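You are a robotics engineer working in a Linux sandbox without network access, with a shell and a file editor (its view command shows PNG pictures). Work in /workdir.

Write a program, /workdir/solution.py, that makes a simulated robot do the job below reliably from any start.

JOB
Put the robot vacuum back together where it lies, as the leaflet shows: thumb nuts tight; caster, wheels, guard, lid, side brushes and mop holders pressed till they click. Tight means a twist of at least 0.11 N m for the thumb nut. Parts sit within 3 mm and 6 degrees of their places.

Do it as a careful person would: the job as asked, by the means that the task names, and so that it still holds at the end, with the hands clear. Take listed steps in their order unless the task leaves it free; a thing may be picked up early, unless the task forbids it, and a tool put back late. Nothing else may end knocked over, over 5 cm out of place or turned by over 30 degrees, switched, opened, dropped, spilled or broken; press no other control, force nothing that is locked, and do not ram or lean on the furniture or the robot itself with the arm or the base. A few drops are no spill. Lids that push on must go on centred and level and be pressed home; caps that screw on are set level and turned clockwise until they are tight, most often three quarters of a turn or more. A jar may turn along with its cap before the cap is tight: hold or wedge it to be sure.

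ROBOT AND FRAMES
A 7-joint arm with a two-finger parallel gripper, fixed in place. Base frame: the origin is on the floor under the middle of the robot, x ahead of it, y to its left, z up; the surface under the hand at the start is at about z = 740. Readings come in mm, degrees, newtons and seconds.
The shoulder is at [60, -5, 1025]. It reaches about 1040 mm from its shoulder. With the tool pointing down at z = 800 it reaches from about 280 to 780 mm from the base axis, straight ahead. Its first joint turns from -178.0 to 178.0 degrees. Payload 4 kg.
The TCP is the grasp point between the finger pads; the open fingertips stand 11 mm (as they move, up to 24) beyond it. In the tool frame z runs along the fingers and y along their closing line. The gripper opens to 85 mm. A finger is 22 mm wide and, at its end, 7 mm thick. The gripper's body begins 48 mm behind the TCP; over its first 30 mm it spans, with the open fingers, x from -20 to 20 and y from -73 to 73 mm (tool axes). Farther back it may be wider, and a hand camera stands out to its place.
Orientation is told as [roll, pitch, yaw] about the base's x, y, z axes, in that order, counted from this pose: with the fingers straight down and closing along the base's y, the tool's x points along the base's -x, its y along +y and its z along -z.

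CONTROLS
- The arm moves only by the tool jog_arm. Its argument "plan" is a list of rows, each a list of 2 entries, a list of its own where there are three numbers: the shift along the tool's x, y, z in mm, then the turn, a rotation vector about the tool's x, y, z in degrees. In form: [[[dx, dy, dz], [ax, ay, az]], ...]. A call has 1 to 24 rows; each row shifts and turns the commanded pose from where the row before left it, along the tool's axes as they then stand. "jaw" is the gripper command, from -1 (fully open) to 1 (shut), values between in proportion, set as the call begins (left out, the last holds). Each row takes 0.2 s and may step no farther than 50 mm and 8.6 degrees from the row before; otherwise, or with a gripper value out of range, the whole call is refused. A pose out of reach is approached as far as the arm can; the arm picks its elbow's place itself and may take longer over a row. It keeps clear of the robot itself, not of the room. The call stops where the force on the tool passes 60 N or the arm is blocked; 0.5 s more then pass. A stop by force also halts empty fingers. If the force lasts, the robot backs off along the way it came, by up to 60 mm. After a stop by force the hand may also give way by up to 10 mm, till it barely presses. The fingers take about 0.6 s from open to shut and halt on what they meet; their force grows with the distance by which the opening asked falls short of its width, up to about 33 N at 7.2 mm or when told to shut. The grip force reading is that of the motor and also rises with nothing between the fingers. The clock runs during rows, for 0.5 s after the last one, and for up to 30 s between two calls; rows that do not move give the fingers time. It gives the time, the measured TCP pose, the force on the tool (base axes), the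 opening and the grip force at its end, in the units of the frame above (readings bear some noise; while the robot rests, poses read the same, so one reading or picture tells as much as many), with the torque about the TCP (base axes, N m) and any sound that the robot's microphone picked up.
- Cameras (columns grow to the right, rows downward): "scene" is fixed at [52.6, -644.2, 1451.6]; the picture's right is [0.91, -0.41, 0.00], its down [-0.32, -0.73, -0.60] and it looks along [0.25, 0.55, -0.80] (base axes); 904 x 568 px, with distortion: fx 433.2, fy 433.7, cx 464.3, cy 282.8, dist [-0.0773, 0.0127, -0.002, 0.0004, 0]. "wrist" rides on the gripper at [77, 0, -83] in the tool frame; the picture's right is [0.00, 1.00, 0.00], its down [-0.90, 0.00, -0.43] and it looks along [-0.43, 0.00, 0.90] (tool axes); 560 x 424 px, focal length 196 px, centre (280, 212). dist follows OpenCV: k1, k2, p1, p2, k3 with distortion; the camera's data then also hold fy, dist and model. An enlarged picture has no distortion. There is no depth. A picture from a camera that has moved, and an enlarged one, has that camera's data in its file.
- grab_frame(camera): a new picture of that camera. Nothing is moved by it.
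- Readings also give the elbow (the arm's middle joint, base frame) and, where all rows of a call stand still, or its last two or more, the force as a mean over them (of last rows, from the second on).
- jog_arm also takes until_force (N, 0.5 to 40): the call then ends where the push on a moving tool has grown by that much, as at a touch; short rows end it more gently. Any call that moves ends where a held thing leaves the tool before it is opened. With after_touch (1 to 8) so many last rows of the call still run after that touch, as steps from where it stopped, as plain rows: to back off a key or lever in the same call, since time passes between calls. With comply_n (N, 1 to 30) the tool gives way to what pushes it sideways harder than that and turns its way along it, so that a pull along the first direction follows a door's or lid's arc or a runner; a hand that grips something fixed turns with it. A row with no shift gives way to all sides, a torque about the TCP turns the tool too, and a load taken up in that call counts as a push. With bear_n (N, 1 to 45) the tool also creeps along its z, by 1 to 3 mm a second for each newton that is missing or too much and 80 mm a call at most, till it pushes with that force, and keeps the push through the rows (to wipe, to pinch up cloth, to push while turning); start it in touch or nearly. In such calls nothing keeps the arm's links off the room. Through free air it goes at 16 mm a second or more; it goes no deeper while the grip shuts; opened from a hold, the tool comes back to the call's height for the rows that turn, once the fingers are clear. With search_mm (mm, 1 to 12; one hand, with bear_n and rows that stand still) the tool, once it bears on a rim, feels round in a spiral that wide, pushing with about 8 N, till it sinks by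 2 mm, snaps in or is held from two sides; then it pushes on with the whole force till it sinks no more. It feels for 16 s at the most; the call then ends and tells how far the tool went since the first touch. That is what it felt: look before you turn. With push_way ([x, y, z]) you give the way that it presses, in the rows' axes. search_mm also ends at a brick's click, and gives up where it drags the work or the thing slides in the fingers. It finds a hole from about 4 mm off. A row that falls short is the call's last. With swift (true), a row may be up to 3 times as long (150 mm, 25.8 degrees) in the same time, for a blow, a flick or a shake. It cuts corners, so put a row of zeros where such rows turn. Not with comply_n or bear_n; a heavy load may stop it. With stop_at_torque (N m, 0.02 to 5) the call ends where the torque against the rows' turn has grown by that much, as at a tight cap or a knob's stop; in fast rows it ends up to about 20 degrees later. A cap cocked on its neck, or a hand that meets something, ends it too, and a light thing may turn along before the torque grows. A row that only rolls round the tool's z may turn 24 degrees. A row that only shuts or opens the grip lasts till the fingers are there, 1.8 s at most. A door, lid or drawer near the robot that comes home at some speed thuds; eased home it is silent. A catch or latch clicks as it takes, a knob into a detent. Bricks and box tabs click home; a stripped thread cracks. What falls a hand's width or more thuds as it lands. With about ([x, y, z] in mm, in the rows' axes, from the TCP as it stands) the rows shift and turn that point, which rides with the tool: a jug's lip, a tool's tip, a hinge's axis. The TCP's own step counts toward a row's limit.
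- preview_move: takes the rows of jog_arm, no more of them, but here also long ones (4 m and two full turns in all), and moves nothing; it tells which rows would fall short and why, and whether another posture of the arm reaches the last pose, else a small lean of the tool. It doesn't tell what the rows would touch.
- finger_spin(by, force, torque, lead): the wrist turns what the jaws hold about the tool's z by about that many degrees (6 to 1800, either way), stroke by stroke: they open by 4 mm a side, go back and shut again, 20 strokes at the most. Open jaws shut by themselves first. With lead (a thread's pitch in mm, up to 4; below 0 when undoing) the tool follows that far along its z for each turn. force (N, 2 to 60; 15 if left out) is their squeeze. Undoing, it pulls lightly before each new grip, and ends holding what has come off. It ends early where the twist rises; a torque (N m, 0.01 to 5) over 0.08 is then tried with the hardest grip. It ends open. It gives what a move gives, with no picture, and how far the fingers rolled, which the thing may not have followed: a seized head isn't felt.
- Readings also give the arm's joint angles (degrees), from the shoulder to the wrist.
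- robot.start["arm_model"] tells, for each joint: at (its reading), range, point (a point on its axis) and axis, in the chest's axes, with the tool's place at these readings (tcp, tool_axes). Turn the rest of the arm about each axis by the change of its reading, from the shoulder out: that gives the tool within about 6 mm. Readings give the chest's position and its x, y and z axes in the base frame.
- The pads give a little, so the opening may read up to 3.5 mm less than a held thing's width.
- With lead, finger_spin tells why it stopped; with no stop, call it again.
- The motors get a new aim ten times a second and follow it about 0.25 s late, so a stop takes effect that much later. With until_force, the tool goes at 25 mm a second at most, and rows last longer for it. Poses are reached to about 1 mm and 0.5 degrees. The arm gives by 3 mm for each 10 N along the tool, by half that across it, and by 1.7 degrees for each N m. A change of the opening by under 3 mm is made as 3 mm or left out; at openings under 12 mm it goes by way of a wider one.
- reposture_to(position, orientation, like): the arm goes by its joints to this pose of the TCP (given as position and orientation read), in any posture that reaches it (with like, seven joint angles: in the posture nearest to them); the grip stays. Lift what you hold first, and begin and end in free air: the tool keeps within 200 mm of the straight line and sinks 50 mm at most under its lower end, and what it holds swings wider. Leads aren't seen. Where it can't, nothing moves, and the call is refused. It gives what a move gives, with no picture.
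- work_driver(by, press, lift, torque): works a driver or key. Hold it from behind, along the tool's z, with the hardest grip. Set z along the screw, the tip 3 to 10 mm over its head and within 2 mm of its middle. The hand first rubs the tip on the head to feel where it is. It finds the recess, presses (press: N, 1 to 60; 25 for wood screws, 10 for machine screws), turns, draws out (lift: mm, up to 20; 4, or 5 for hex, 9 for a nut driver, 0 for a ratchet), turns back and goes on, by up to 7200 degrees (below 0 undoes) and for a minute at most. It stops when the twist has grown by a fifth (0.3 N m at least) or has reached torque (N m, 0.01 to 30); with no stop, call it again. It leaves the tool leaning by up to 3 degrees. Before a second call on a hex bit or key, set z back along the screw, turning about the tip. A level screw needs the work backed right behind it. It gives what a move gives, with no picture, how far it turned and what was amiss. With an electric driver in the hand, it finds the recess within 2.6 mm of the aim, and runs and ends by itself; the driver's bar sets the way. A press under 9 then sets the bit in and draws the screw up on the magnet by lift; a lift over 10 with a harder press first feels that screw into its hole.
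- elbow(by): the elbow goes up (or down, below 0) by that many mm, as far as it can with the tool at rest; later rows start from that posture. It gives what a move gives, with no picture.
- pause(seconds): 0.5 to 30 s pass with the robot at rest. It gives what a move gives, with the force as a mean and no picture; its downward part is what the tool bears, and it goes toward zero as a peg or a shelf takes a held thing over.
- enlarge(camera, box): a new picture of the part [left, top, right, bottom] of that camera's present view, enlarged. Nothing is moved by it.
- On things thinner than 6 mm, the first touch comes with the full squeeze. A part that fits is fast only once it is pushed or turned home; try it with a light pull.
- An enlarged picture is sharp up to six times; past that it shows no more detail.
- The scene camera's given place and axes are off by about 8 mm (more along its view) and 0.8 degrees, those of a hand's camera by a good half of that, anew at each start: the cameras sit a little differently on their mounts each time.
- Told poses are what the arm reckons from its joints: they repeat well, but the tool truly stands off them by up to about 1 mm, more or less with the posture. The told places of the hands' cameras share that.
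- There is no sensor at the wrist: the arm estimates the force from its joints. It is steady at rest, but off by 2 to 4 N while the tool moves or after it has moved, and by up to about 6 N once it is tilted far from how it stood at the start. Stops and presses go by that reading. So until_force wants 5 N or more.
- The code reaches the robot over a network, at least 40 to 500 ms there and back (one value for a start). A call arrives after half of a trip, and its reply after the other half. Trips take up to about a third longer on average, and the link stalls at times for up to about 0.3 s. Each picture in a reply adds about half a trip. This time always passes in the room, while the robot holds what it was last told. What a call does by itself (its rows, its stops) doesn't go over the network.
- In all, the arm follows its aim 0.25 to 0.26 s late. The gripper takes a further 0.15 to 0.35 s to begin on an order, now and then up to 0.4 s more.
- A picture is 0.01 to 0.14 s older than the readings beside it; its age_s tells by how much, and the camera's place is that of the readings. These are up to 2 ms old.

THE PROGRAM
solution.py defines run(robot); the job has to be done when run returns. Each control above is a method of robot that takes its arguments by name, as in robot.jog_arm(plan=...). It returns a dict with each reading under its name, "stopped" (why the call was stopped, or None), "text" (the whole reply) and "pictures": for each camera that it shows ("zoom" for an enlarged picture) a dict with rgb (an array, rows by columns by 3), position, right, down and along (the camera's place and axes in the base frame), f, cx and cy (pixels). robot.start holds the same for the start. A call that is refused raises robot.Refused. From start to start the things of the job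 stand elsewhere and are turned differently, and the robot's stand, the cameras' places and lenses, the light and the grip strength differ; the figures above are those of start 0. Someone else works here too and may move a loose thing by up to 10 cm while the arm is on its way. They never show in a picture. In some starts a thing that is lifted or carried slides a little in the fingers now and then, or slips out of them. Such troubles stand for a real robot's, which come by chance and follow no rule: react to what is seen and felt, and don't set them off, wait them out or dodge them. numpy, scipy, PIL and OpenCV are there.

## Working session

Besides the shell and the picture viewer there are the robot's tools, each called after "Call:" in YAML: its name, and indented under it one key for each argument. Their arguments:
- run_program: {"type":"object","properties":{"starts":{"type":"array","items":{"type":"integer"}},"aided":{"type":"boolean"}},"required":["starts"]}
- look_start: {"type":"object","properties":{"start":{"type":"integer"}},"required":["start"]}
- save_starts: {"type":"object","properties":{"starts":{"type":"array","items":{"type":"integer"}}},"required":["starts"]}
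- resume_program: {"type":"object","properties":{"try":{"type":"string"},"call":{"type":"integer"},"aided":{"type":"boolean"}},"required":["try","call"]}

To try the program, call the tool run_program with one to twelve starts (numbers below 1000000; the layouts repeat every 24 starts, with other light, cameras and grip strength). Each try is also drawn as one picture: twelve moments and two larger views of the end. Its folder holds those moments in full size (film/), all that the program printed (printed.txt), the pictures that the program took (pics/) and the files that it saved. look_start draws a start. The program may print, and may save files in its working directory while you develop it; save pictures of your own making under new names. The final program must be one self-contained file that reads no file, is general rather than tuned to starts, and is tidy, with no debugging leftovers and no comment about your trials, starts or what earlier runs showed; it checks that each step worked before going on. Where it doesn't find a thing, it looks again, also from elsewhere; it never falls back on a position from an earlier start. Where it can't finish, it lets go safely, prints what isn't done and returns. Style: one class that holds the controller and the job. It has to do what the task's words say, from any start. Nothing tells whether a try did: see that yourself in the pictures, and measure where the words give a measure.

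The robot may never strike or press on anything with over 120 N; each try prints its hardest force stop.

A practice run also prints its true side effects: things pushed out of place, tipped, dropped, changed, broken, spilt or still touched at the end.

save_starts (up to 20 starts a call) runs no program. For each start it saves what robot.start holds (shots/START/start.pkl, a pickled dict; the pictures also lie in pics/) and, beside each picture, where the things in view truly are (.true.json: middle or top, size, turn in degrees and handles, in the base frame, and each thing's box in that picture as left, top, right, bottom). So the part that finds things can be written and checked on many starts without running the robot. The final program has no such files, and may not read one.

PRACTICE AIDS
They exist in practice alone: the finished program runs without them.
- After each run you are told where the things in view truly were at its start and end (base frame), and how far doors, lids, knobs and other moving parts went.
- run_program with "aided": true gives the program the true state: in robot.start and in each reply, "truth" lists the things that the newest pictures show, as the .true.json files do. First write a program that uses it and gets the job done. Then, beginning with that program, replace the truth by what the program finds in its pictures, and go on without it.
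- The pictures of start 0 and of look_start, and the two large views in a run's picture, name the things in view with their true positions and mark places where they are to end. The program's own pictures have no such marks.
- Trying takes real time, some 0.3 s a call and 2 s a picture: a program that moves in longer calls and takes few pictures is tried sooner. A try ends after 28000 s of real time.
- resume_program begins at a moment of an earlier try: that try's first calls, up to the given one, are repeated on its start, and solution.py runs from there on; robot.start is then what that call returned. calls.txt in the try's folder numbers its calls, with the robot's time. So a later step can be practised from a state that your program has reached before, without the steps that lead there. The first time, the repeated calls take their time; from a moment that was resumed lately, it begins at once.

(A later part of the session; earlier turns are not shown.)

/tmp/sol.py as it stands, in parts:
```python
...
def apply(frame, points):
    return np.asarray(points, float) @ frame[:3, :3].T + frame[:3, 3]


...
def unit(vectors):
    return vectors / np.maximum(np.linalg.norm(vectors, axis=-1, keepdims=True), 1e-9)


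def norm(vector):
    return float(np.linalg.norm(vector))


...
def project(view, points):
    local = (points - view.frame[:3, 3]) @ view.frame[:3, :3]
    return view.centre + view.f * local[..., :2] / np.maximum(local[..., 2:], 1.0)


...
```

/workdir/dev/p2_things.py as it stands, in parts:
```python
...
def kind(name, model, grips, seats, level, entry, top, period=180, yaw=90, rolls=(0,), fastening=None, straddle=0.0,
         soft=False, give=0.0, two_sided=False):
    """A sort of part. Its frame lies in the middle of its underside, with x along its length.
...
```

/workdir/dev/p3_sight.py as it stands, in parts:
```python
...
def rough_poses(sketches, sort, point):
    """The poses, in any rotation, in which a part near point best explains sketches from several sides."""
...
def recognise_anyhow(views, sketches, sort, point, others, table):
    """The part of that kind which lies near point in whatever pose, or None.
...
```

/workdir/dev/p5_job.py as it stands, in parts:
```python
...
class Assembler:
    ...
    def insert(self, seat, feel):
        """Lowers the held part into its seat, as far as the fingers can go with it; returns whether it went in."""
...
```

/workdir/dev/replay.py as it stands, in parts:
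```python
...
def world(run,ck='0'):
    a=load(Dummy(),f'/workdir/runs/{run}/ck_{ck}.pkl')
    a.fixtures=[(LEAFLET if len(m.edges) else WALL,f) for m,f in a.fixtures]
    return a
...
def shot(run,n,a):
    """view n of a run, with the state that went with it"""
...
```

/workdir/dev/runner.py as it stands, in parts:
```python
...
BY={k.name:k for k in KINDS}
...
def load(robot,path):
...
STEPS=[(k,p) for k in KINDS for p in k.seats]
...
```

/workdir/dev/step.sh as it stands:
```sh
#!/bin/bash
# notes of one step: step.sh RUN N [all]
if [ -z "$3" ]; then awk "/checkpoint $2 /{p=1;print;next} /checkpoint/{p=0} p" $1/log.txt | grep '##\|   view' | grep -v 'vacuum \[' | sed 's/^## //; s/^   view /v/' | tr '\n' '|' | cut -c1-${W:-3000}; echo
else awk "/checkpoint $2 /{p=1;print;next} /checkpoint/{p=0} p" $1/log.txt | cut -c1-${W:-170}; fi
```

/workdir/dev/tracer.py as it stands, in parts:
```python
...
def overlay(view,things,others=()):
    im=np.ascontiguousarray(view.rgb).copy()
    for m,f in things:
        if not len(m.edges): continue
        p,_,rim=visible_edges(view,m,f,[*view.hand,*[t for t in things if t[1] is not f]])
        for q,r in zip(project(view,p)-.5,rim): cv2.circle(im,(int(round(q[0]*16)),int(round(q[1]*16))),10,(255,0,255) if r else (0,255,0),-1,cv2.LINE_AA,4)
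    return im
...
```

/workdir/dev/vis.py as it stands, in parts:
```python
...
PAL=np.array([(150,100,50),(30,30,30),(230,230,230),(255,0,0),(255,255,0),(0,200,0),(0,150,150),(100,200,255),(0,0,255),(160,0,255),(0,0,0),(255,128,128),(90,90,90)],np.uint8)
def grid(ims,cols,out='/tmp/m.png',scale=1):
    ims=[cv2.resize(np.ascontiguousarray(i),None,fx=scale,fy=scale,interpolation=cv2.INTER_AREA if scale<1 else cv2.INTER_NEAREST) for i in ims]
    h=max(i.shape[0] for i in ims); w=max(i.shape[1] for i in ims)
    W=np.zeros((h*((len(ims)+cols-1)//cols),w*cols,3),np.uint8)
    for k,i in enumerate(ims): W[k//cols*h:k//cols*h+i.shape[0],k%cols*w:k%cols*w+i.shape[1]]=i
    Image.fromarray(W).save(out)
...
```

View /tmp/m.png

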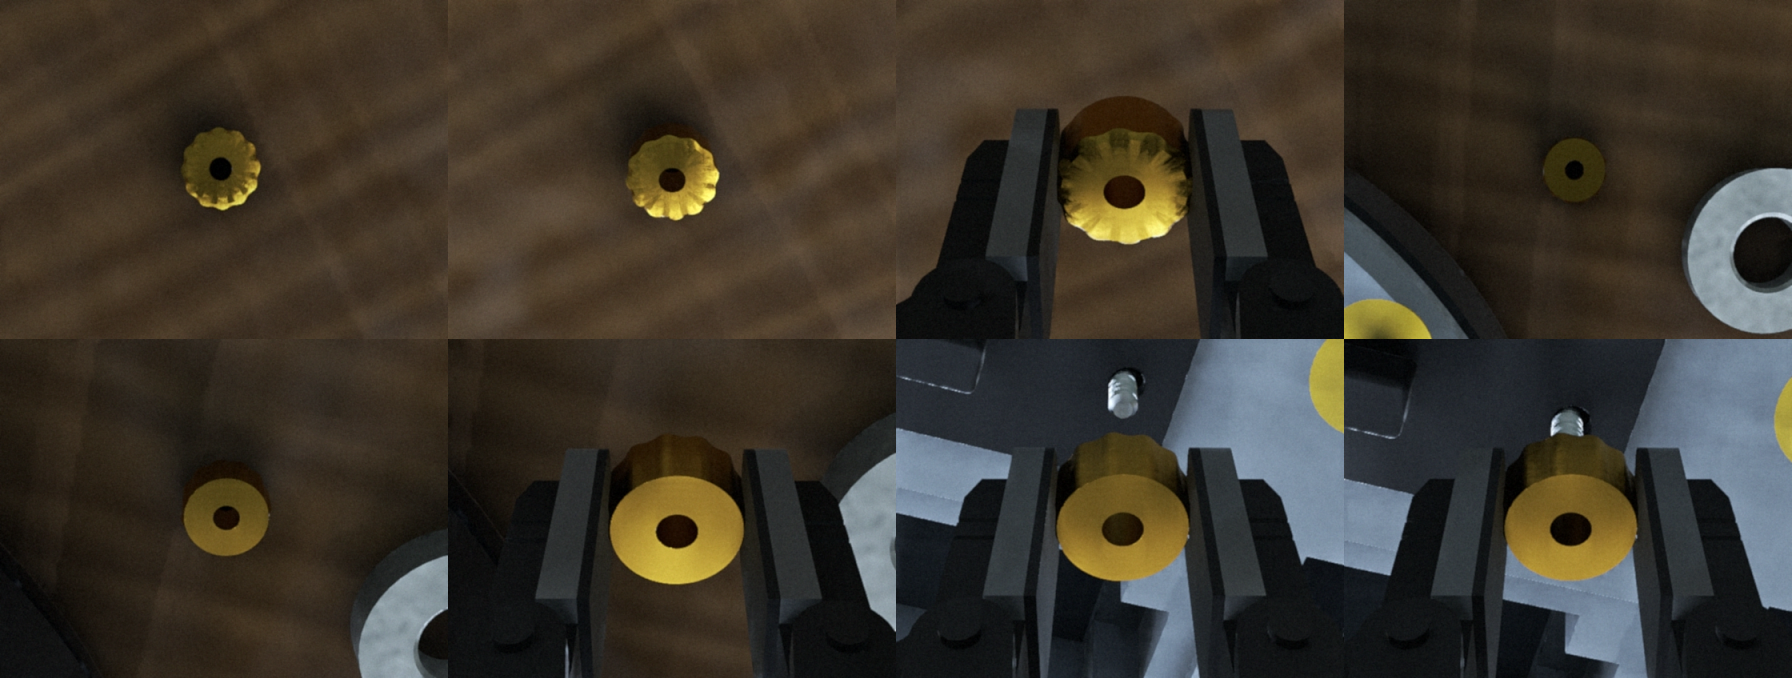

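```bash
cd /workdir; grep -H -A1 'found thumb nut' runs/*/log.txt | grep -v '^--' | cut -c1-150 | head -40; grep -H 'lowered' runs/01[5-9]*/log.txt runs/02*/log.txt | grep ' 11.70 ' | awk '{print $3}' | sort -n | tr '\n' ' '
```

```text
runs/018_start35/log.txt:## found thumb nut [582.88 267.33 741.13] [0.00 0.01 1.00] 1.25
runs/018_start35/log.txt-   view 72
runs/019_start7/log.txt:## found thumb nut [307.67 750.73 740.15] [-0.01 -0.01 1.00] 1.17
runs/019_start7/log.txt-   view 105
runs/020_start0/log.txt:## found thumb nut [528.67 254.52 740.78] [-0.00 -0.02 1.00] 1.25
runs/020_start0/log.txt-   view 68
runs/020_start0/log.txt:## found thumb nut [564.31 98.77 740.79] [0.00 0.02 1.00] 1.24
runs/020_start0/log.txt-   view 73
runs/020_start7/log.txt:## found thumb nut [641.04 58.12 740.68] [0.01 -0.01 1.00] 1.32
runs/020_start7/log.txt-   view 111
runs/020_start8/log.txt:## found thumb nut [554.80 113.28 740.04] [-0.01 0.04 1.00] 1.19
runs/020_start8/log.txt-   view 82
4.76 9.07 9.28 9.43 9.47 9.56 9.71 9.73 9.78 9.83 9.83 9.87 9.88 9.90 9.92 9.94 9.95 9.98 9.99 9.99 10.05 10.07 10.07 10.09 10.10 10.15 10.19 10.19 10.20 10.24 10.26 10.26 10.26 10.28 10.30 10.31 10.31 10.36 10.36 10.36 10.37 10.41 10.41 10.46 10.47 10.55 10.60 10.61 10.63 10.66 10.66 10.75 10.76 11.24 11.45 12.06 12.06 12.06 
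```

```bash
cd /workdir; cat > /tmp/a.py <<'E'
import sys; sys.path.insert(0,'/workdir/dev')
from replay import *
import re
out=[]
for lg in sorted(glob.glob('/workdir/runs/01[6-9]*/log.txt')+glob.glob('/workdir/runs/02*/log.txt')):
    run=lg.split('/')[-2]
    L=[l for l in open(lg).read().split('\n') if l.startswith('##') or l.startswith('   view')]
    try: a=world(run)
    except Exception as e: print(run,'no world'); continue
    for i,l in enumerate(L):
        if re.match('## (located|found) thumb nut',l) and L[i+1].startswith('   view'):
            n=int(L[i+1].split()[1])
            try: v=shot(run,n,a)
            except Exception as e: print(run,n,e); continue
            part=a.loose[-1]
            out.append((run,n,l.split()[1],v.rgb,v.smooth,v.frame,v.f,v.centre,part.frame))
pickle.dump(out,open('/tmp/nuts.pkl','wb')); print(len(out))
E
python /tmp/a.py
```

```text
016_start7 no world
017_start32 no world
017_start33 no world
75
```

```bash
cd /workdir; cat > /tmp/b.py <<'E'
import sys; sys.path.insert(0,'/workdir/dev')
from replay import *
out=pickle.load(open('/tmp/nuts.pkl','rb'))
ims=[]
for run,n,how,rgb,smooth,F,f,c,frame in out:
    v=Record(rgb=rgb,smooth=smooth,frame=F,f=f,centre=c)
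    if frame[2,2]<0.9: print('side',run,n); continue
    ang=np.radians(np.arange(0,360,3.75))
    res=[]
    for r in (8,9.5,10.5,11.2):
        pts=apply(frame,np.c_[r*np.cos(ang),r*np.sin(ang),0*ang+11.3])
        g=cv2.remap(smooth,np.float32(project(v,pts)-.5)[None],None,cv2.INTER_LINEAR)[0][:,:2].mean(1)
        s=np.abs(np.fft.rfft(np.log(g+10)))/len(g)*2
        res.append(np.sqrt((s[11:14]**2).sum())); 
    print(run,n,how,np.round(res,3),'px/mm %.1f'%(f/norm(F[:3,3]-frame[:3,3])))
    p=project(v,apply(frame,(0,0,11))); k=f/norm(F[:3,3]-frame[:3,3])
    im=cv2.resize(cv2.getRectSubPix(np.ascontiguousarray(rgb),(int(32*k),int(32*k)),tuple(map(float,p))),(120,120),interpolation=cv2.INTER_CUBIC)
    cv2.putText(im,run[4:].replace('start','')+' %d'%n,(2,12),0,0.4,(255,255,255)); ims.append(im)
grid(ims,13)
E
python /tmp/b.py
```

```text
017_start26 93 located [0.1  0.18 0.15 0.49] px/mm 4.1
017_start26 101 located [0.09 0.21 0.14 0.53] px/mm 4.1
017_start27 103 located [0.09 0.19 0.18 0.48] px/mm 4.1
017_start27 107 located [0.07 0.16 0.12 0.41] px/mm 4.1
017_start27 128 located [0.1  0.2  0.14 0.49] px/mm 4.1
017_start29 59 located [0.12 0.24 0.2  0.36] px/mm 4.2
017_start29 67 located [0.08 0.2  0.18 0.36] px/mm 4.1
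017_start34 67 located [0.09 0.21 0.06 0.34] px/mm 4.0
017_start34 75 located [0.09 0.12 0.22 0.61] px/mm 4.1
017_start34 80 located [0.12 0.2  0.17 0.41] px/mm 4.0
017_start35 56 located [0.09 0.2  0.16 0.51] px/mm 4.0
017_start35 61 located [0.11 0.21 0.13 0.42] px/mm 4.1
017_start35 69 located [0.1  0.21 0.17 0.5 ] px/mm 4.1
017_start36 62 located [0.06 0.2  0.12 0.46] px/mm 4.2
017_start36 70 located [0.08 0.24 0.14 0.43] px/mm 4.2
017_start37 57 located [0.1  0.23 0.14 0.45] px/mm 4.1
017_start37 65 located [0.08 0.24 0.11 0.45] px/mm 4.0
017_start38 59 located [0.08 0.21 0.21 0.54] px/mm 4.0
017_start38 67 located [0.12 0.2  0.22 0.44] px/mm 4.0
017_start39 66 located [0.07 0.2  0.18 0.44] px/mm 4.1
017_start39 74 located [0.06 0.13 0.16 0.49] px/mm 4.2
017_start39 79 located [0.08 0.23 0.13 0.48] px/mm 4.1
017_start40 85 located [0.07 0.2  0.09 0.46] px/mm 4.1
017_start40 93 located [0.09 0.24 0.15 0.47] px/mm 4.2
018_start26 63 located [0.12 0.19 0.17 0.49] px/mm 4.0
018_start26 71 located [0.12 0.22 0.19 0.52] px/mm 4.0
018_start29 59 located [0.08 0.22 0.15 0.37] px/mm 4.2
018_start29 67 located [0.12 0.23 0.19 0.36] px/mm 4.2
018_start32 67 located [0.09 0.23 0.13 0.58] px/mm 4.1
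018_start32 75 located [0.1  0.24 0.15 0.5 ] px/mm 4.1
018_start33 58 located [0.09 0.2  0.11 0.42] px/mm 4.1
018_start33 63 located [0.08 0.2  0.1  0.43] px/mm 4.2
018_start33 71 located [0.07 0.19 0.12 0.51] px/mm 4.2
018_start33 76 located [0.07 0.21 0.14 0.44] px/mm 4.2
018_start35 68 located [0.08 0.18 0.17 0.49] px/mm 4.0
018_start35 72 found [0.08 0.14 0.22 0.35] px/mm 3.5
018_start35 80 located [0.1  0.18 0.13 0.51] px/mm 4.1
018_start35 85 located [0.08 0.21 0.1  0.46] px/mm 4.0
018_start38 63 located [0.08 0.23 0.16 0.53] px/mm 4.1
018_start38 71 located [0.1  0.21 0.21 0.5 ] px/mm 4.0
019_start1 63 located [0.06 0.14 0.13 0.42] px/mm 4.2
019_start1 68 located [0.11 0.22 0.1  0.48] px/mm 4.2
019_start1 76 located [0.08 0.23 0.12 0.45] px/mm 4.2
019_start4 69 located [0.07 0.19 0.11 0.51] px/mm 4.1
019_start4 74 located [0.08 0.23 0.17 0.46] px/mm 4.2
019_start4 82 located [0.09 0.23 0.17 0.59] px/mm 4.2
019_start4 87 located [0.09 0.21 0.13 0.49] px/mm 4.2
019_start6 87 located [0.12 0.2  0.16 0.49] px/mm 4.0
019_start6 95 located [0.08 0.21 0.12 0.43] px/mm 4.0
019_start7 88 located [0.06 0.18 0.1  0.39] px/mm 4.0
019_start7 93 located [0.09 0.21 0.12 0.41] px/mm 4.0
019_start7 101 located [0.06 0.19 0.12 0.38] px/mm 4.0
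019_start7 105 found [0.04 0.11 0.2  0.37] px/mm 3.5
019_start7 110 located [0.11 0.19 0.14 0.44] px/mm 4.0
020_start0 64 located [0.08 0.26 0.17 0.53] px/mm 4.1
020_start0 68 found [0.17 0.25 0.22 0.48] px/mm 3.3
020_start0 73 found [0.04 0.15 0.3  0.36] px/mm 3.3
020_start0 81 located [0.08 0.13 0.18 0.29] px/mm 3.4
020_start0 86 located [0.08 0.21 0.07 0.42] px/mm 4.1
020_start17 67 located [0.06 0.25 0.17 0.48] px/mm 4.1
020_start17 79 located [0.09 0.21 0.14 0.48] px/mm 4.1
020_start18 63 located [0.08 0.23 0.14 0.46] px/mm 4.2
020_start18 71 located [0.08 0.17 0.18 0.36] px/mm 4.2
020_start7 88 located [0.07 0.2  0.19 0.43] px/mm 4.0
020_start7 93 located [0.09 0.23 0.14 0.45] px/mm 4.0
020_start7 101 located [0.06 0.21 0.15 0.4 ] px/mm 4.0
020_start7 106 located [0.07 0.22 0.15 0.44] px/mm 4.0
020_start7 111 found [0.01 0.01 0.02 0.03] px/mm 3.4
020_start8 69 located [0.09 0.24 0.12 0.51] px/mm 4.0
020_start8 77 located [0.07 0.25 0.15 0.48] px/mm 4.1
020_start8 82 found [0.07 0.15 0.18 0.4 ] px/mm 3.3
020_start9 86 located [0.06 0.15 0.14 0.54] px/mm 4.1
020_start9 91 located [0.07 0.22 0.16 0.45] px/mm 4.1
020_start9 97 located [0.1  0.23 0.17 0.51] px/mm 4.1
020_start9 102 located [0.08 0.21 0.18 0.48] px/mm 4.1
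```

View /tmp/m.png

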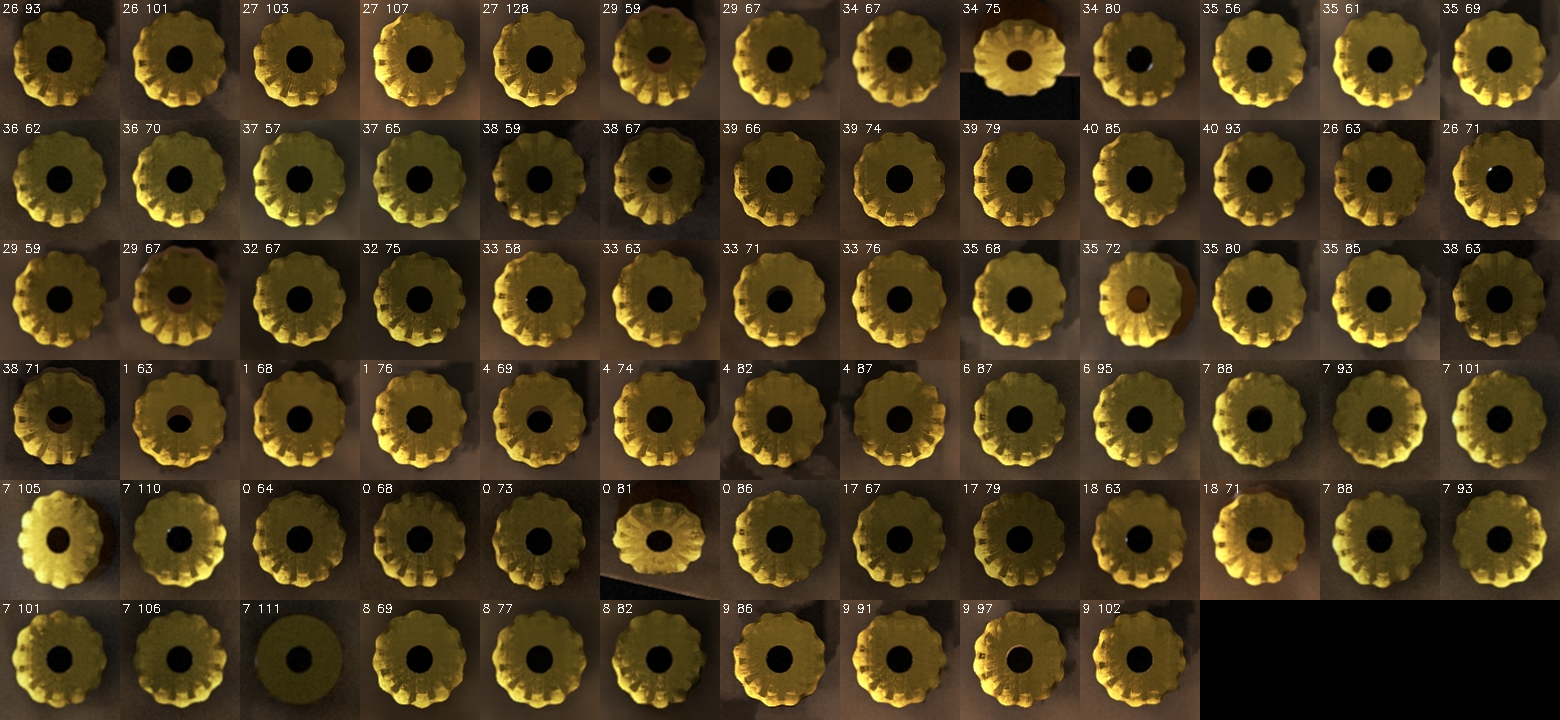

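```bash
cd /workdir; W=260 dev/step.sh runs/020_start17 9 all | grep -B8 -A4 'stopped on its way'; echo; dev/step.sh runs/020_start17 10; dev/step.sh runs/020_start0 10; dev/step.sh runs/020_start9 4;  dev/step.sh runs/020_start9 5; W=5000 dev/step.sh runs/020_start9 2
```

```text
   t1532 [420.90 422.60 842.50] lean 0 F [-0.70 -0.60 0.70] w 85.20 0.10 j3 -2 j7 82 err 0.9  
   view 145
## approach [-0.45 0.09 0.02 -0.00 -0.00 -0.89] 0.97
   t1533 [421.50 422.00 792.60] lean 0 F [0.30 -0.40 0.30] w 54.00 0.10 j3 -2 j7 80 err 0.9  
   t1536 [421.20 422.80 767.30] lean 0 F [0.20 -0.20 0.10] w 54.00 0.00 j3 -2 j7 80 err 0.3  
   t1538 [421.20 422.60 767.00] lean 0 F [0.30 -0.10 -0.20] w 34.00 8.20 j3 -2 j7 80 err 0.2 stopped in row 4: the held thing left the tool 
## gripped foam filter 42 34.00 8.20 [-0.05 -0.04 -0.23]
   t1539 [421.40 422.80 798.00] lean 0 F [0.90 -1.20 -1.20] w 33.60 2.70 j3 -3 j7 80 err 14.0 stopped in row 3: the held thing left the tool 
## TROUBLE foam filter the arm was stopped on its way
   t1540 [421.20 422.30 848.10] lean 0 F [-0.90 -0.80 -1.30] w 33.60 2.40 j3 -3 j7 80 err 0.5  
   t1544 [420.20 300.30 870.00] lean 0 F [-0.30 0.20 0.10] w 33.60 2.20 j3 20 j7 13 err 0.4  
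   t1545 [420.30 300.40 869.80] lean 0 F [-0.30 -0.20 0.10] w 33.60 2.70 j3 20 j7 12 err 0.6  
## hold [-0.54 0.34 5.87 0.05 -1.35 0.10] 0.99

#### checkpoint 10 call 825|deck 0.96|v165|located pleated filter [469.41 -414.37 740.11] 1.00 1.86|v166|move pleated filter final True tilt 0 skew 0|v167|approach [0.17 0.11 0.03 0.00 0.00 0.05] 0.96|gripped pleated filter 42 42.00 34.00 [0.47 0.43 0.16]|PROVOKED pleated filter|TROUBLE pleated filter it slipped out of the fingers|v168|v169|on table? [469.09 -415.20 755.11]|any 9|found pleated filter [468.56 -413.92 740.70] [0.01 -0.00 1.00] 1.43|v170|move pleated filter final True tilt 0 skew 0|v171|approach [-0.04 -0.05 -0.02 0.00 0.00 0.01] 0.92|gripped pleated filter 42 42.00 34.60 [-0.45 -0.25 0.21]|hold [0.01 0.35 0.13 0.00 0.01 -0.06] 0.93|v172|hold [0.01 -0.01 0.07 -0.01 -0.02 0.01] 0.86|v173|v174|host [-0.00 0.13 0.00 -0.00 0.00 -0.01] 0.41|hold [0.00 -0.03 0.03 -0.02 0.01 -0.05] 0.87|v175|v176|host [0.11 0.08 0.00 -0.00 0.00 0.05] 0.47|TROUBLE pleated filter it slipped out of the fingers|v177|v178|v179|v180|v181|v182|v183|v184|v185|v186|v187|v188|v189|v190|v191|v192|v193|v194|v195|v196|v197|v198|v199|v200|v201|v202|v203|v204|v205|v206|v207|v208|v209|v210|v211|v212|v213|v214|v215|v216|v217|v218|v219|v220|v221|v222|v223|TROUBLE pleated filter it is not to be seen|FAILED it is not to be seen|

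#### checkpoint 10 call 607|deck 0.99|v125|located pleated filter [332.30 -449.93 739.92] 1.00 1.90|v126|move pleated filter final True tilt 0 skew 0|v127|approach [0.05 -0.30 0.04 0.00 0.00 -0.04] 0.99|gripped pleated filter 42 42.20 32.90 [0.06 0.03 0.53]|hold [0.27 -0.11 0.04 -0.01 -0.16 0.25] 0.95|v128|PROVOKED pleated filter|TROUBLE pleated filter it slipped out of the fingers|v129|v130|on deck? -78.56 -85.10 -27.10 0.47|any 4|v131|v132|v133|v134|v135|v136|v137|v138|v139|v140|v141|v142|v143|v144|v145|forget side brush 0.39 0.59|v146|v147|v148|v149|v150|v151|v152|v153|v154|v155|v156|v157|v158|v159|v160|v161|v162|v163|v164|v165|v166|v167|v168|v169|v170|v171|forget drive wheel 0.39 0.51|v172|v173|v174|v175|TROUBLE pleated filter it is not to be seen|FAILED it is not to be seen|

#### checkpoint 4 call 510|deck 0.95|v85|located thumb nut [716.17 549.15 740.02] 1.00 1.79|v86|move thumb nut final False tilt 30 skew 0|v87|approach [0.07 -0.13 0.00 0.00 -0.00 -0.00] 0.78|gripped thumb nut 22.50 22.70 28.00 [-0.51 0.02 0.43]|hold [0.00 -0.04 -0.14 -0.00 -0.00 -0.00] 0.88|v88|hold [-0.00 0.05 -0.17 0.00 -0.00 0.00] 0.94|v89|set down 0.48|v90|located thumb nut [499.82 419.64 740.02] 1.00 1.67|v91|move thumb nut final True tilt 0 skew 0|v92|approach [-0.03 -0.28 0.00 -0.00 0.00 -0.00] 0.72|gripped thumb nut 22.50 22.70 26.10 [0.81 0.16 0.22]|hold [0.00 0.02 0.04 0.00 -0.01 0.00] 0.91|v93|PROVOKED thumb nut|TROUBLE thumb nut it slipped out of the fingers|v94|v95|on deck? 50.19 134.58 7.85 0.43|any 9|on deck? 55.04 104.75 58.14 18.52|v96|located thumb nut [497.24 680.47 740.02] 1.00 1.63|v97|move thumb nut final False tilt 30 skew 0|v98|approach [0.11 -0.05 0.00 0.00 0.00 -0.00] 0.66|gripped thumb nut 22.50 22.70 27.20 [0.23 -0.40 0.28]|hold [0.01 -0.12 -0.02 -0.00 -0.00 -0.00] 0.94|v99|hold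 [0.01 0.03 -0.02 0.00 -0.00 0.00] 0.97|v100|set down 0.25|v101|located thumb nut [499.80 420.44 740.02] 1.00 1.59|v102|move thumb nut final True tilt 0 skew 0|v103|approach [0.04 -0.45 0.00 -0.00 0.00 0.00] 0.83|gripped thumb nut 22.50 22.70 28.10 [0.16 -0.10 0.22]|hold [-0.02 -0.05 -0.24 0.00 -0.01 -0.00] 0.86|v104|hold [-0.01 -0.04 -0.05 0.00 -0.01 -0.00] 0.88|v105|v106|hold [-0.01 0.01 0.07 0.00 -0.01 -0.00] 0.85|v107|v108|lowered 10.37 11.70 -1.02 False|spun [-0.06 -0.14 7.86] 0.28 360.00 |spun [0.84 -0.24 2.36] 0.10 720.00 |spun [-0.26 -0.54 2.36] 0.85 720.00 |spun [0.04 -0.14 2.96] 0.71 360.00 the twist at the wrist rose to the torque asked for|pushed 0.26 True|

#### checkpoint 5 call 684|deck 0.92|v109|v110|v111|v112|v113|v114|v115|v116|v117|v118|v119|v120|v121|v122|v123|v124|v125|v126|v127|v128|v129|v130|v131|v132|v133|v134|v135|v136|v137|v138|v139|v140|v141|v142|v143|v144|v145|v146|v147|v148|v149|v150|forget foam filter -0.50 0.33|v151|v152|v153|v154|v155|on deck? 79.70 51.67 10.44 9.19|TROUBLE thumb nut it is not to be seen|FAILED it is not to be seen|

#### checkpoint 2 call 201|deck 0.93|v37|located battery pack [506.44 400.33 740.03] 1.00 1.85|v38|move battery pack final True tilt 0 skew 0|v39|approach [0.04 -0.15 0.02 -0.00 0.00 -0.18] 0.98|gripped battery pack 38 38.20 25.60 [-0.04 -0.42 -0.27]|hold [-0.21 -0.03 0.03 0.02 -0.06 -0.20] 0.99|v40|PROVOKED battery pack|TROUBLE battery pack it slipped out of the fingers|v41|v42|on deck? 38.95 245.55 8.14 7.21|on table? [558.83 493.86 755.02]|any 1|found battery pack [560.48 492.57 770.71] [-0.00 0.01 -1.00] 1.36|v43|move battery pack final False tilt 0 skew 0|v44|approach [-0.04 -0.10 -0.01 0.00 -0.00 -0.16] 0.94|gripped battery pack 38.10 38.20 27.30 [0.09 -0.59 -0.17]|hold [-0.22 -0.12 0.14 0.00 0.09 0.00]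 0.95|v45|hold [-0.06 0.18 0.08 0.01 0.06 -0.09] 0.97|v46|set down 0.17|v47|v48|on table? [600.42 -320.31 755.02]|any 2|found battery pack [598.76 -320.13 770.35] [0.00 0.01 -1.00] 1.42|v49|move battery pack final False tilt 0 skew 0|v50|approach [0.37 -0.25 0.03 0.00 0.00 0.03] 0.99|gripped battery pack 38.10 38.20 26.00 [-0.07 0.26 0.36]|hold [-0.06 0.09 0.36 0.05 0.92 -0.10] 0.94|v51|hold [-0.01 0.03 0.01 0.02 -0.05 -0.15] 0.95|v52|set down 0.39|v53|v54|on table? [601.96 -320.15 755.02]|any 3|found battery pack [600.72 -320.43 770.62] [-0.01 -0.01 -1.00] 1.38|v55|move battery pack final False tilt 45 skew 0|v56|approach [-1.24 0.27 -0.04 -0.00 0.00 0.10] 1.00|gripped battery pack 38.10 29.20 0.00 [0.04 0.01 -0.16]|TROUBLE battery pack the fingers did not close on it|v57|v58|on table? [654.78 -345.67 755.02]|any 4|found battery pack [651.67 -344.87 770.08] [-0.01 0.01 -1.00] 1.39|v59|move battery pack final False tilt 45 skew 0|v60|approach [-0.08 0.26 -0.02 0.00 -0.00 -0.07] 0.99|gripped battery pack 38.10 38.20 25.30 [0.12 0.25 -0.34]|hold [0.01 0.00 0.04 -0.02 0.01 0.14] 1.00|v61|hold [0.02 -0.06 0.00 -0.02 -0.12 0.08] 0.95|v62|set down -1.12|v63|v64|on table? [608.89 -282.17 755.02]|any 5|found battery pack [608.49 -282.36 740.36] [-0.00 0.01 1.00] 1.36|v65|move battery pack final True tilt 0 skew 0|v66|approach [0.33 0.06 0.01 0.00 0.00 0.07] 0.97|gripped battery pack 38 38.20 26.40 [0.40 -0.73 0.09]|hold [-0.13 -0.05 0.08 0.04 -0.01 -0.05] 0.97|v67|hold [0.07 0.07 0.09 0.01 0.11 0.02] 0.92|v68|v69|hold [0.02 -0.02 0.01 0.03 0.07 -0.02] 0.98|v70|v71|lowered -13.72 -4 -14.27 False|pushed 0.01 False|
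```

```bash
cd /workdir; cat > /tmp/a.py <<'E'
import sys; sys.path.insert(0,'/workdir/dev')
from replay import *
R='/workdir/runs/'
ims=[np.array(Image.open(R+f)) for f in ('020_start17/v177.jpg','020_start17/v178.jpg','020_start0/v129.jpg','020_start0/v130.jpg','020_start9/v94.jpg','020_start9/v95.jpg')]
for f in ('020_start0/any004.pkl','020_start9/any009.pkl'):
    d=pickle.load(open(R+f,'rb')); ims+=[v['rgb'] for v in d['views']]
grid(ims,4,scale=0.85)
E
python /tmp/a.py
```

```text
Traceback (most recent call last):
  File "/tmp/a.py", line 4, in <module>
    ims=[np.array(Image.open(R+f)) for f in ('020_start17/v177.jpg','020_start17/v178.jpg','020_start0/v129.jpg','020_start0/v130.jpg','020_start9/v94.jpg','020_start9/v95.jpg')]
                  ~~~~~~~~~~^^^^^
FileNotFoundError: [Errno 2] No such file or directory: '/workdir/runs/020_start9/v94.jpg'
```

View /tmp/m.png

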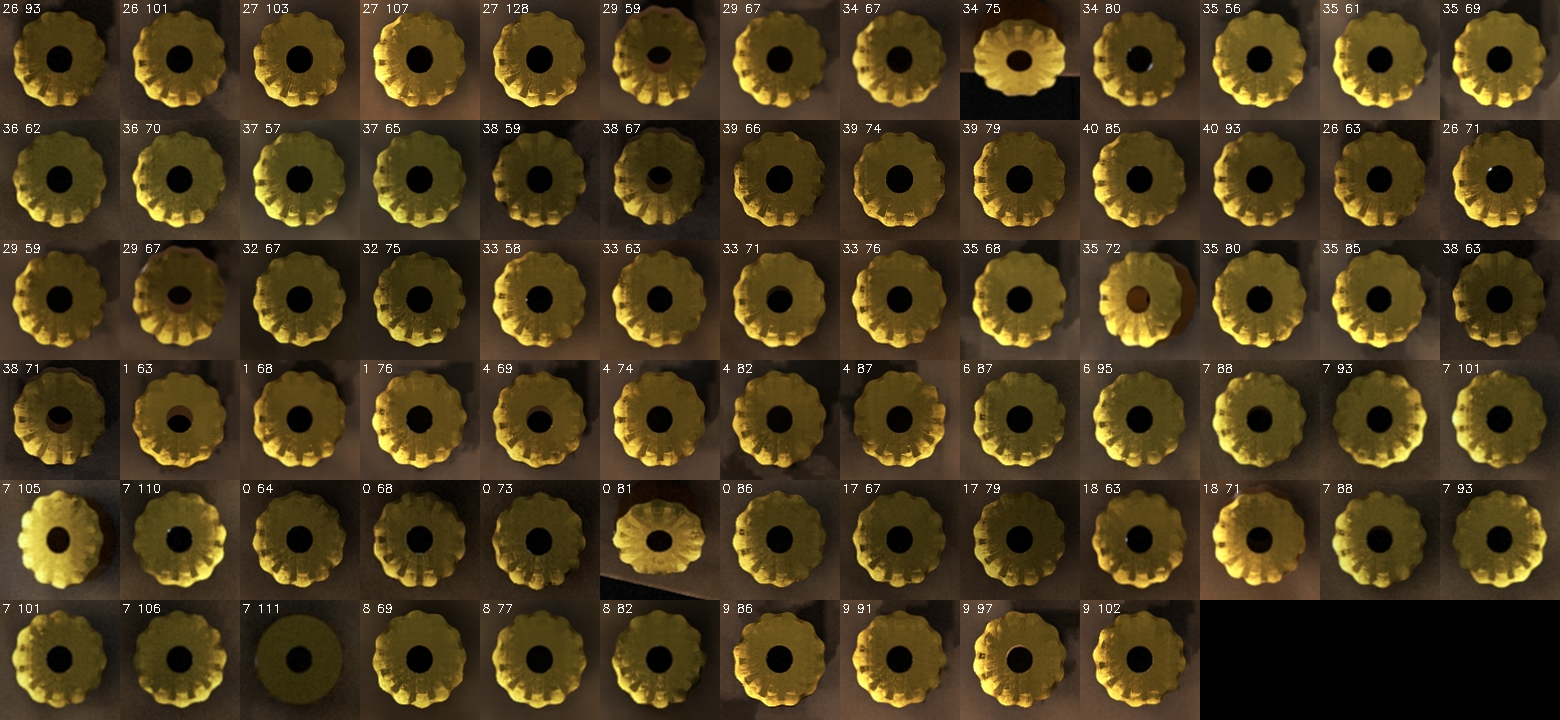

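```bash
cd /workdir; sed -i 's/v94.jpg/v094.jpg/; s/v95.jpg/v095.jpg/' /tmp/a.py; python /tmp/a.py && echo ok
```

```text
ok
```

View /tmp/m.png

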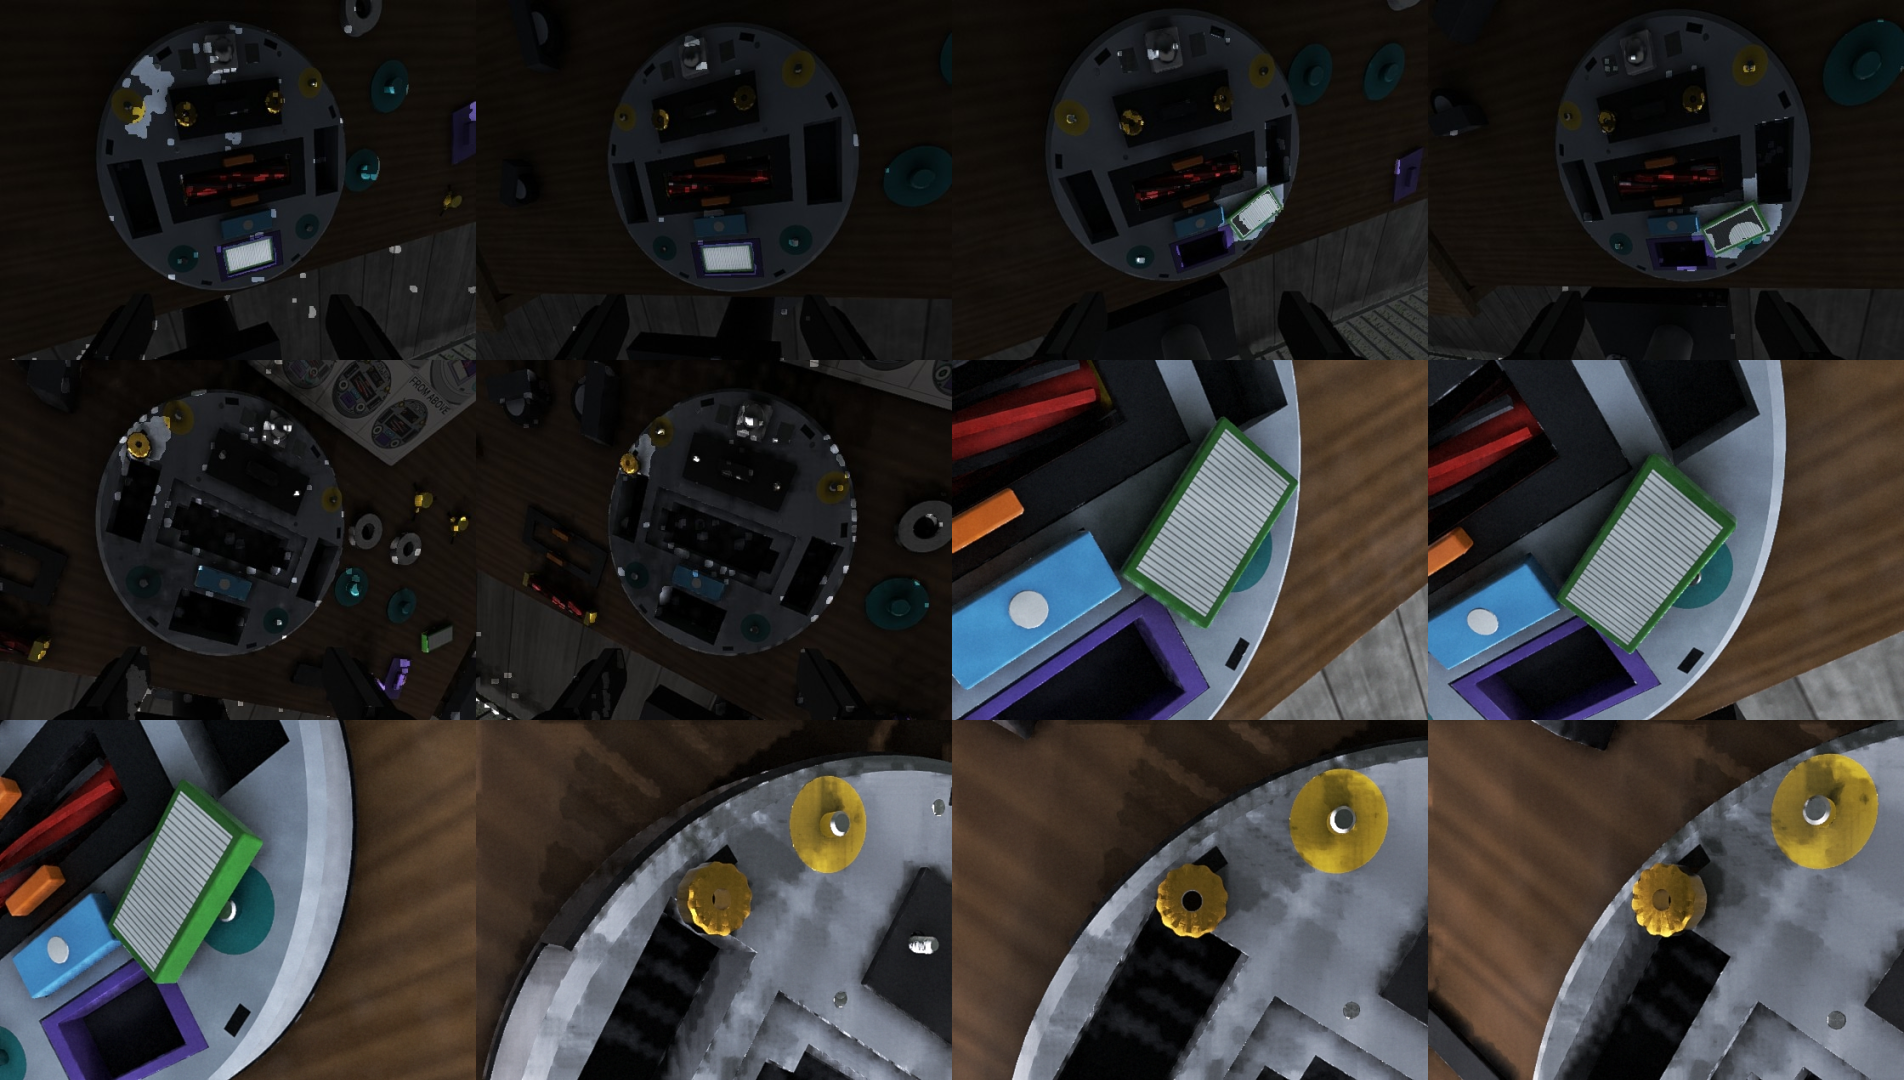

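```bash
cd /workdir; cat > dev/anyp.py <<'E'
from replay import *
def loadany(run,n):
    d=pickle.load(open(f'/workdir/runs/{run}/any%03d.pkl'%n,'rb'))
    d['views']=[Record(**v,smooth=cv2.GaussianBlur(v['rgb'].astype(np.float32),(0,0),0.8)) for v in d['views']]
    return d
def redo(d,verbose=0):
    out=[]; p3_sight.DEBUG=lambda s,f,*r: out.append((f,r)); sort=BY[d['name']]
    got=recognise_anyhow(d['views'],d['sketches'],sort,d['point'],d['things'],d['table'])
    if verbose:
        for f,r in sorted(out,key=lambda o:-o[1][-1])[:verbose]: print('     ',f[:3,3].round(1),f[2,:3].round(2),'sunk share support edges merit',np.round(r,2))
    return got
if __name__=='__main__':
    ims=[]
    for arg in sys.argv[1:]:
        run,n=arg.split(':'); d=loadany(run,int(n)); print(arg,d['name'],d['point'])
        print('  rough',[(f[:3,3].round(),f[2,:3].round(1),round(s,2)) for f,s in list(rough_poses(d['sketches'],BY[d['name']],d['point']))[:3]])
        got=redo(d,5); print('  ->',got and (got.frame[:3,3],got.frame[2,:3],got.trust))
        ims+=[overlay(d['views'][1],[(got.kind.model,got.frame)] if got else [])]+[cv2.resize(PAL[s.classes],(560,424),interpolation=cv2.INTER_NEAREST) for s in d['sketches']]
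    grid(ims,3,scale=0.8)
E
python dev/anyp.py 020_start0:4 020_start9:9
```

```text
020_start0:4 pleated filter [ 351.05 -165.47  778.66]
  rough [(array([ 343., -189.,  796.]), array([0.1, 1. , 0.2]), np.float64(-0.05)), (array([ 350., -182.,  810.]), array([-0.5,  0.8,  0.2]), np.float64(-0.03)), (array([ 351., -177.,  823.]), array([-0.9,  0.4, -0.1]), np.float64(-0.07))]
  -> None
020_start9:9 thumb nut [566.11 309.85 813.73]
  rough [(array([566., 317., 806.]), array([-0.6,  0.1,  0.8]), np.float64(0.32)), (array([569., 316., 805.]), array([-0.6, -0.1,  0.8]), np.float64(0.33)), (array([565., 317., 806.]), array([-0.6,  0.1,  0.8]), np.float64(0.34))]
      [564.7 316.5 808.3] [-0.61 -0.03  0.79] sunk share support edges merit [  1.68   0.27   0.52 246.     3.52]
      [568.2 313.8 807.2] [-0.46 -0.07  0.89] sunk share support edges merit [  0.9    0.23   0.48 256.     3.47]
      [566.7 315.1 807.6] [-0.51  0.05  0.86] sunk share support edges merit [  1.4    0.3    0.41 256.     3.3 ]
      [566.6 316.1 808. ] [-0.57  0.13  0.81] sunk share support edges merit [  1.51   0.27   0.4  258.     3.28]
      [569.6 315.6 808.1] [-0.63 -0.01  0.78] sunk share support edges merit [  2.15   0.26   0.39 258.     3.22]
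  -> None
```

View /tmp/m.png

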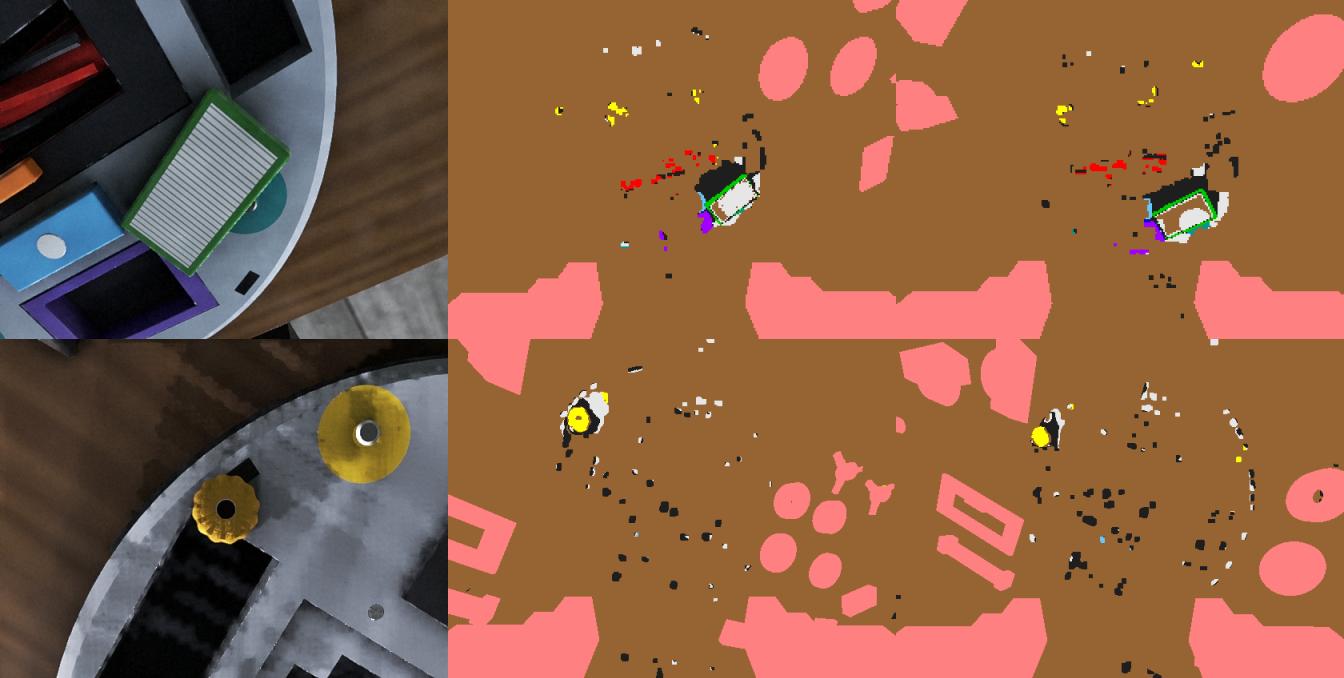

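```bash
cd /workdir; cat > dev/deckset.py <<'E'
"""collects the deck searches of runs into /tmp/deck/*.pkl"""
from replay import *
import re
os.makedirs('/tmp/deck',exist_ok=True)
def collect(run):
    R=f'/workdir/runs/{run}/'; log=open(R+'log.txt').read()
    fs=sorted(glob.glob(R+'pics/*_zoom.json'),key=lambda f:int(os.path.basename(f).split('_')[0]))
    js=[json.load(open(f)) for f in fs]; js=[j.get('camera_data',j) for j in js]; num=[int(os.path.basename(f).split('_')[0]) for f in fs]
    parts=re.split(r'#### checkpoint (\d+) call (\d+)',log)
    # picture numbers are not call numbers: follow the views in order
    for step,text in zip(parts[1::3],parts[3::3]):
        L=[l for l in text.split('\n') if l.startswith('##') or l.startswith('   view')]
        views=[(i,int(l.split()[1])) for i,l in enumerate(L) if l.startswith('   view')]
        cls=[(i,n) for i,n in views if not os.path.exists(R+'v%03d.pkl'%n)]
        if not cls: continue
        a=world(run,step); first=next((n for i,n in views if os.path.exists(R+'v%03d.pkl'%n)),None)
        k0=shot(run,first,world(run,step)).index
        P=np.array([j['position'] for j in js]); c=a.vacuum[:3,3]
        F=np.array([j['f'] for j in js])
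        # the two deck views come before the first traced view
        def isdeck(k):
            d=P[k]-c; return 300<norm(d)<460 and abs(F[k]/(norm(d)*424/460)-1)<0.12 and norm(np.array(js[k]['along'])@unit(-d))>0.9
        k=k0-1
        while not (isdeck(k) and isdeck(k-1) and 120<norm(P[k]-P[k-1])<260): k-=1
        ref=[k-1,k]; later=[j for j in range(k+1,len(fs)-1) if norm(P[j]-P[k-1])<4 and norm(P[j+1]-P[k])<4 and abs(F[j]/F[k-1]-1)<.05][:len(cls)//2]
        for m,j in enumerate(later):
            i=cls[2*m+1][0]; rest=[]
            for l in L[i+1:]:
                if re.match('## (on deck|any|found)',l): rest.append(l)
                else: break
            anyn=[int(l.split()[2]) for l in rest if l.startswith('## any')]; found=[l for l in rest if l.startswith('## found')]
            tag=f'{run}_{step}_{m}'
            pickle.dump(dict(run=run,step=step,ref=[fs[x] for x in ref],now=[fs[j],fs[j+1]],anyn=anyn,found=found),open(f'/tmp/deck/{tag}.pkl','wb'))
            print(tag,STEPS[int(step)][0].name,anyn,found[0][9:] if found else '-')
for r in sys.argv[1:]: collect(r)
E
python dev/deckset.py $(cd runs; ls -d 020_*) 2>&1 | cut -c1-130
```

```text
020_start0_0_0 water cartridge [1] water cartridge [440.24 -206.04 806.45] [-0.02 0.01 1.00] 1.16
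020_start0_4_0 thumb nut [] -
020_start0_4_1 thumb nut [] -
020_start0_10_0 pleated filter [4] -
020_start17_0_0 water cartridge [] -
020_start17_2_0 battery pack [] -
020_start17_6_0 brush roller [3] brush roller [490.83 123.17 762.71] [0.00 0.02 -1.00] 1.01
020_start17_6_1 brush roller [] -
020_start17_8_0 dust cassette [] -
020_start17_8_1 dust cassette [6] dust cassette [388.47 -173.35 805.99] [-0.00 0.00 1.00] 1.30
020_start17_9_0 foam filter [] -
020_start17_9_1 foam filter [] -
020_start17_10_0 pleated filter [] -
020_start17_10_1 pleated filter [] -
020_start18_2_0 battery pack [] -
020_start18_3_0 battery cover [2] battery cover [516.74 -43.83 812.31] [0.07 0.04 1.00] 1.29
020_start18_6_0 brush roller [] -
020_start18_7_0 roller guard [] -
020_start18_7_1 roller guard [] -
020_start18_7_2 roller guard [] -
020_start18_9_0 foam filter [] -
020_start18_11_0 cassette lid [] -
020_start18_14_0 drive wheel [] -
020_start18_16_0 mop holder [10] mop holder [447.14 -130.27 819.82] [0.01 0.04 1.00] 1.22
020_start18_17_0 mop holder [] -
020_start18_18_0 mop pad [] -
020_start7_0_0 water cartridge [] -
020_start7_2_0 battery pack [] -
020_start7_2_1 battery pack [] -
020_start7_3_0 battery cover [] -
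020_start7_3_1 battery cover [] -
020_start7_5_0 thumb nut [6] -
020_start8_1_0 ball caster [1] ball caster [643.83 -54.02 805.88] [-0.00 0.01 1.00] 1.14
020_start8_5_0 thumb nut [] -
020_start8_11_0 cassette lid [3] cassette lid [446.60 -210.22 806.39] [-0.00 0.01 1.00] 1.30
020_start9_2_0 battery pack [] -
020_start9_2_1 battery pack [] -
020_start9_2_2 battery pack [] -
020_start9_2_3 battery pack [] -
020_start9_2_4 battery pack [] -
020_start9_3_0 battery cover [] -
020_start9_4_0 thumb nut [9] -
020_start9_5_0 thumb nut [] -
```

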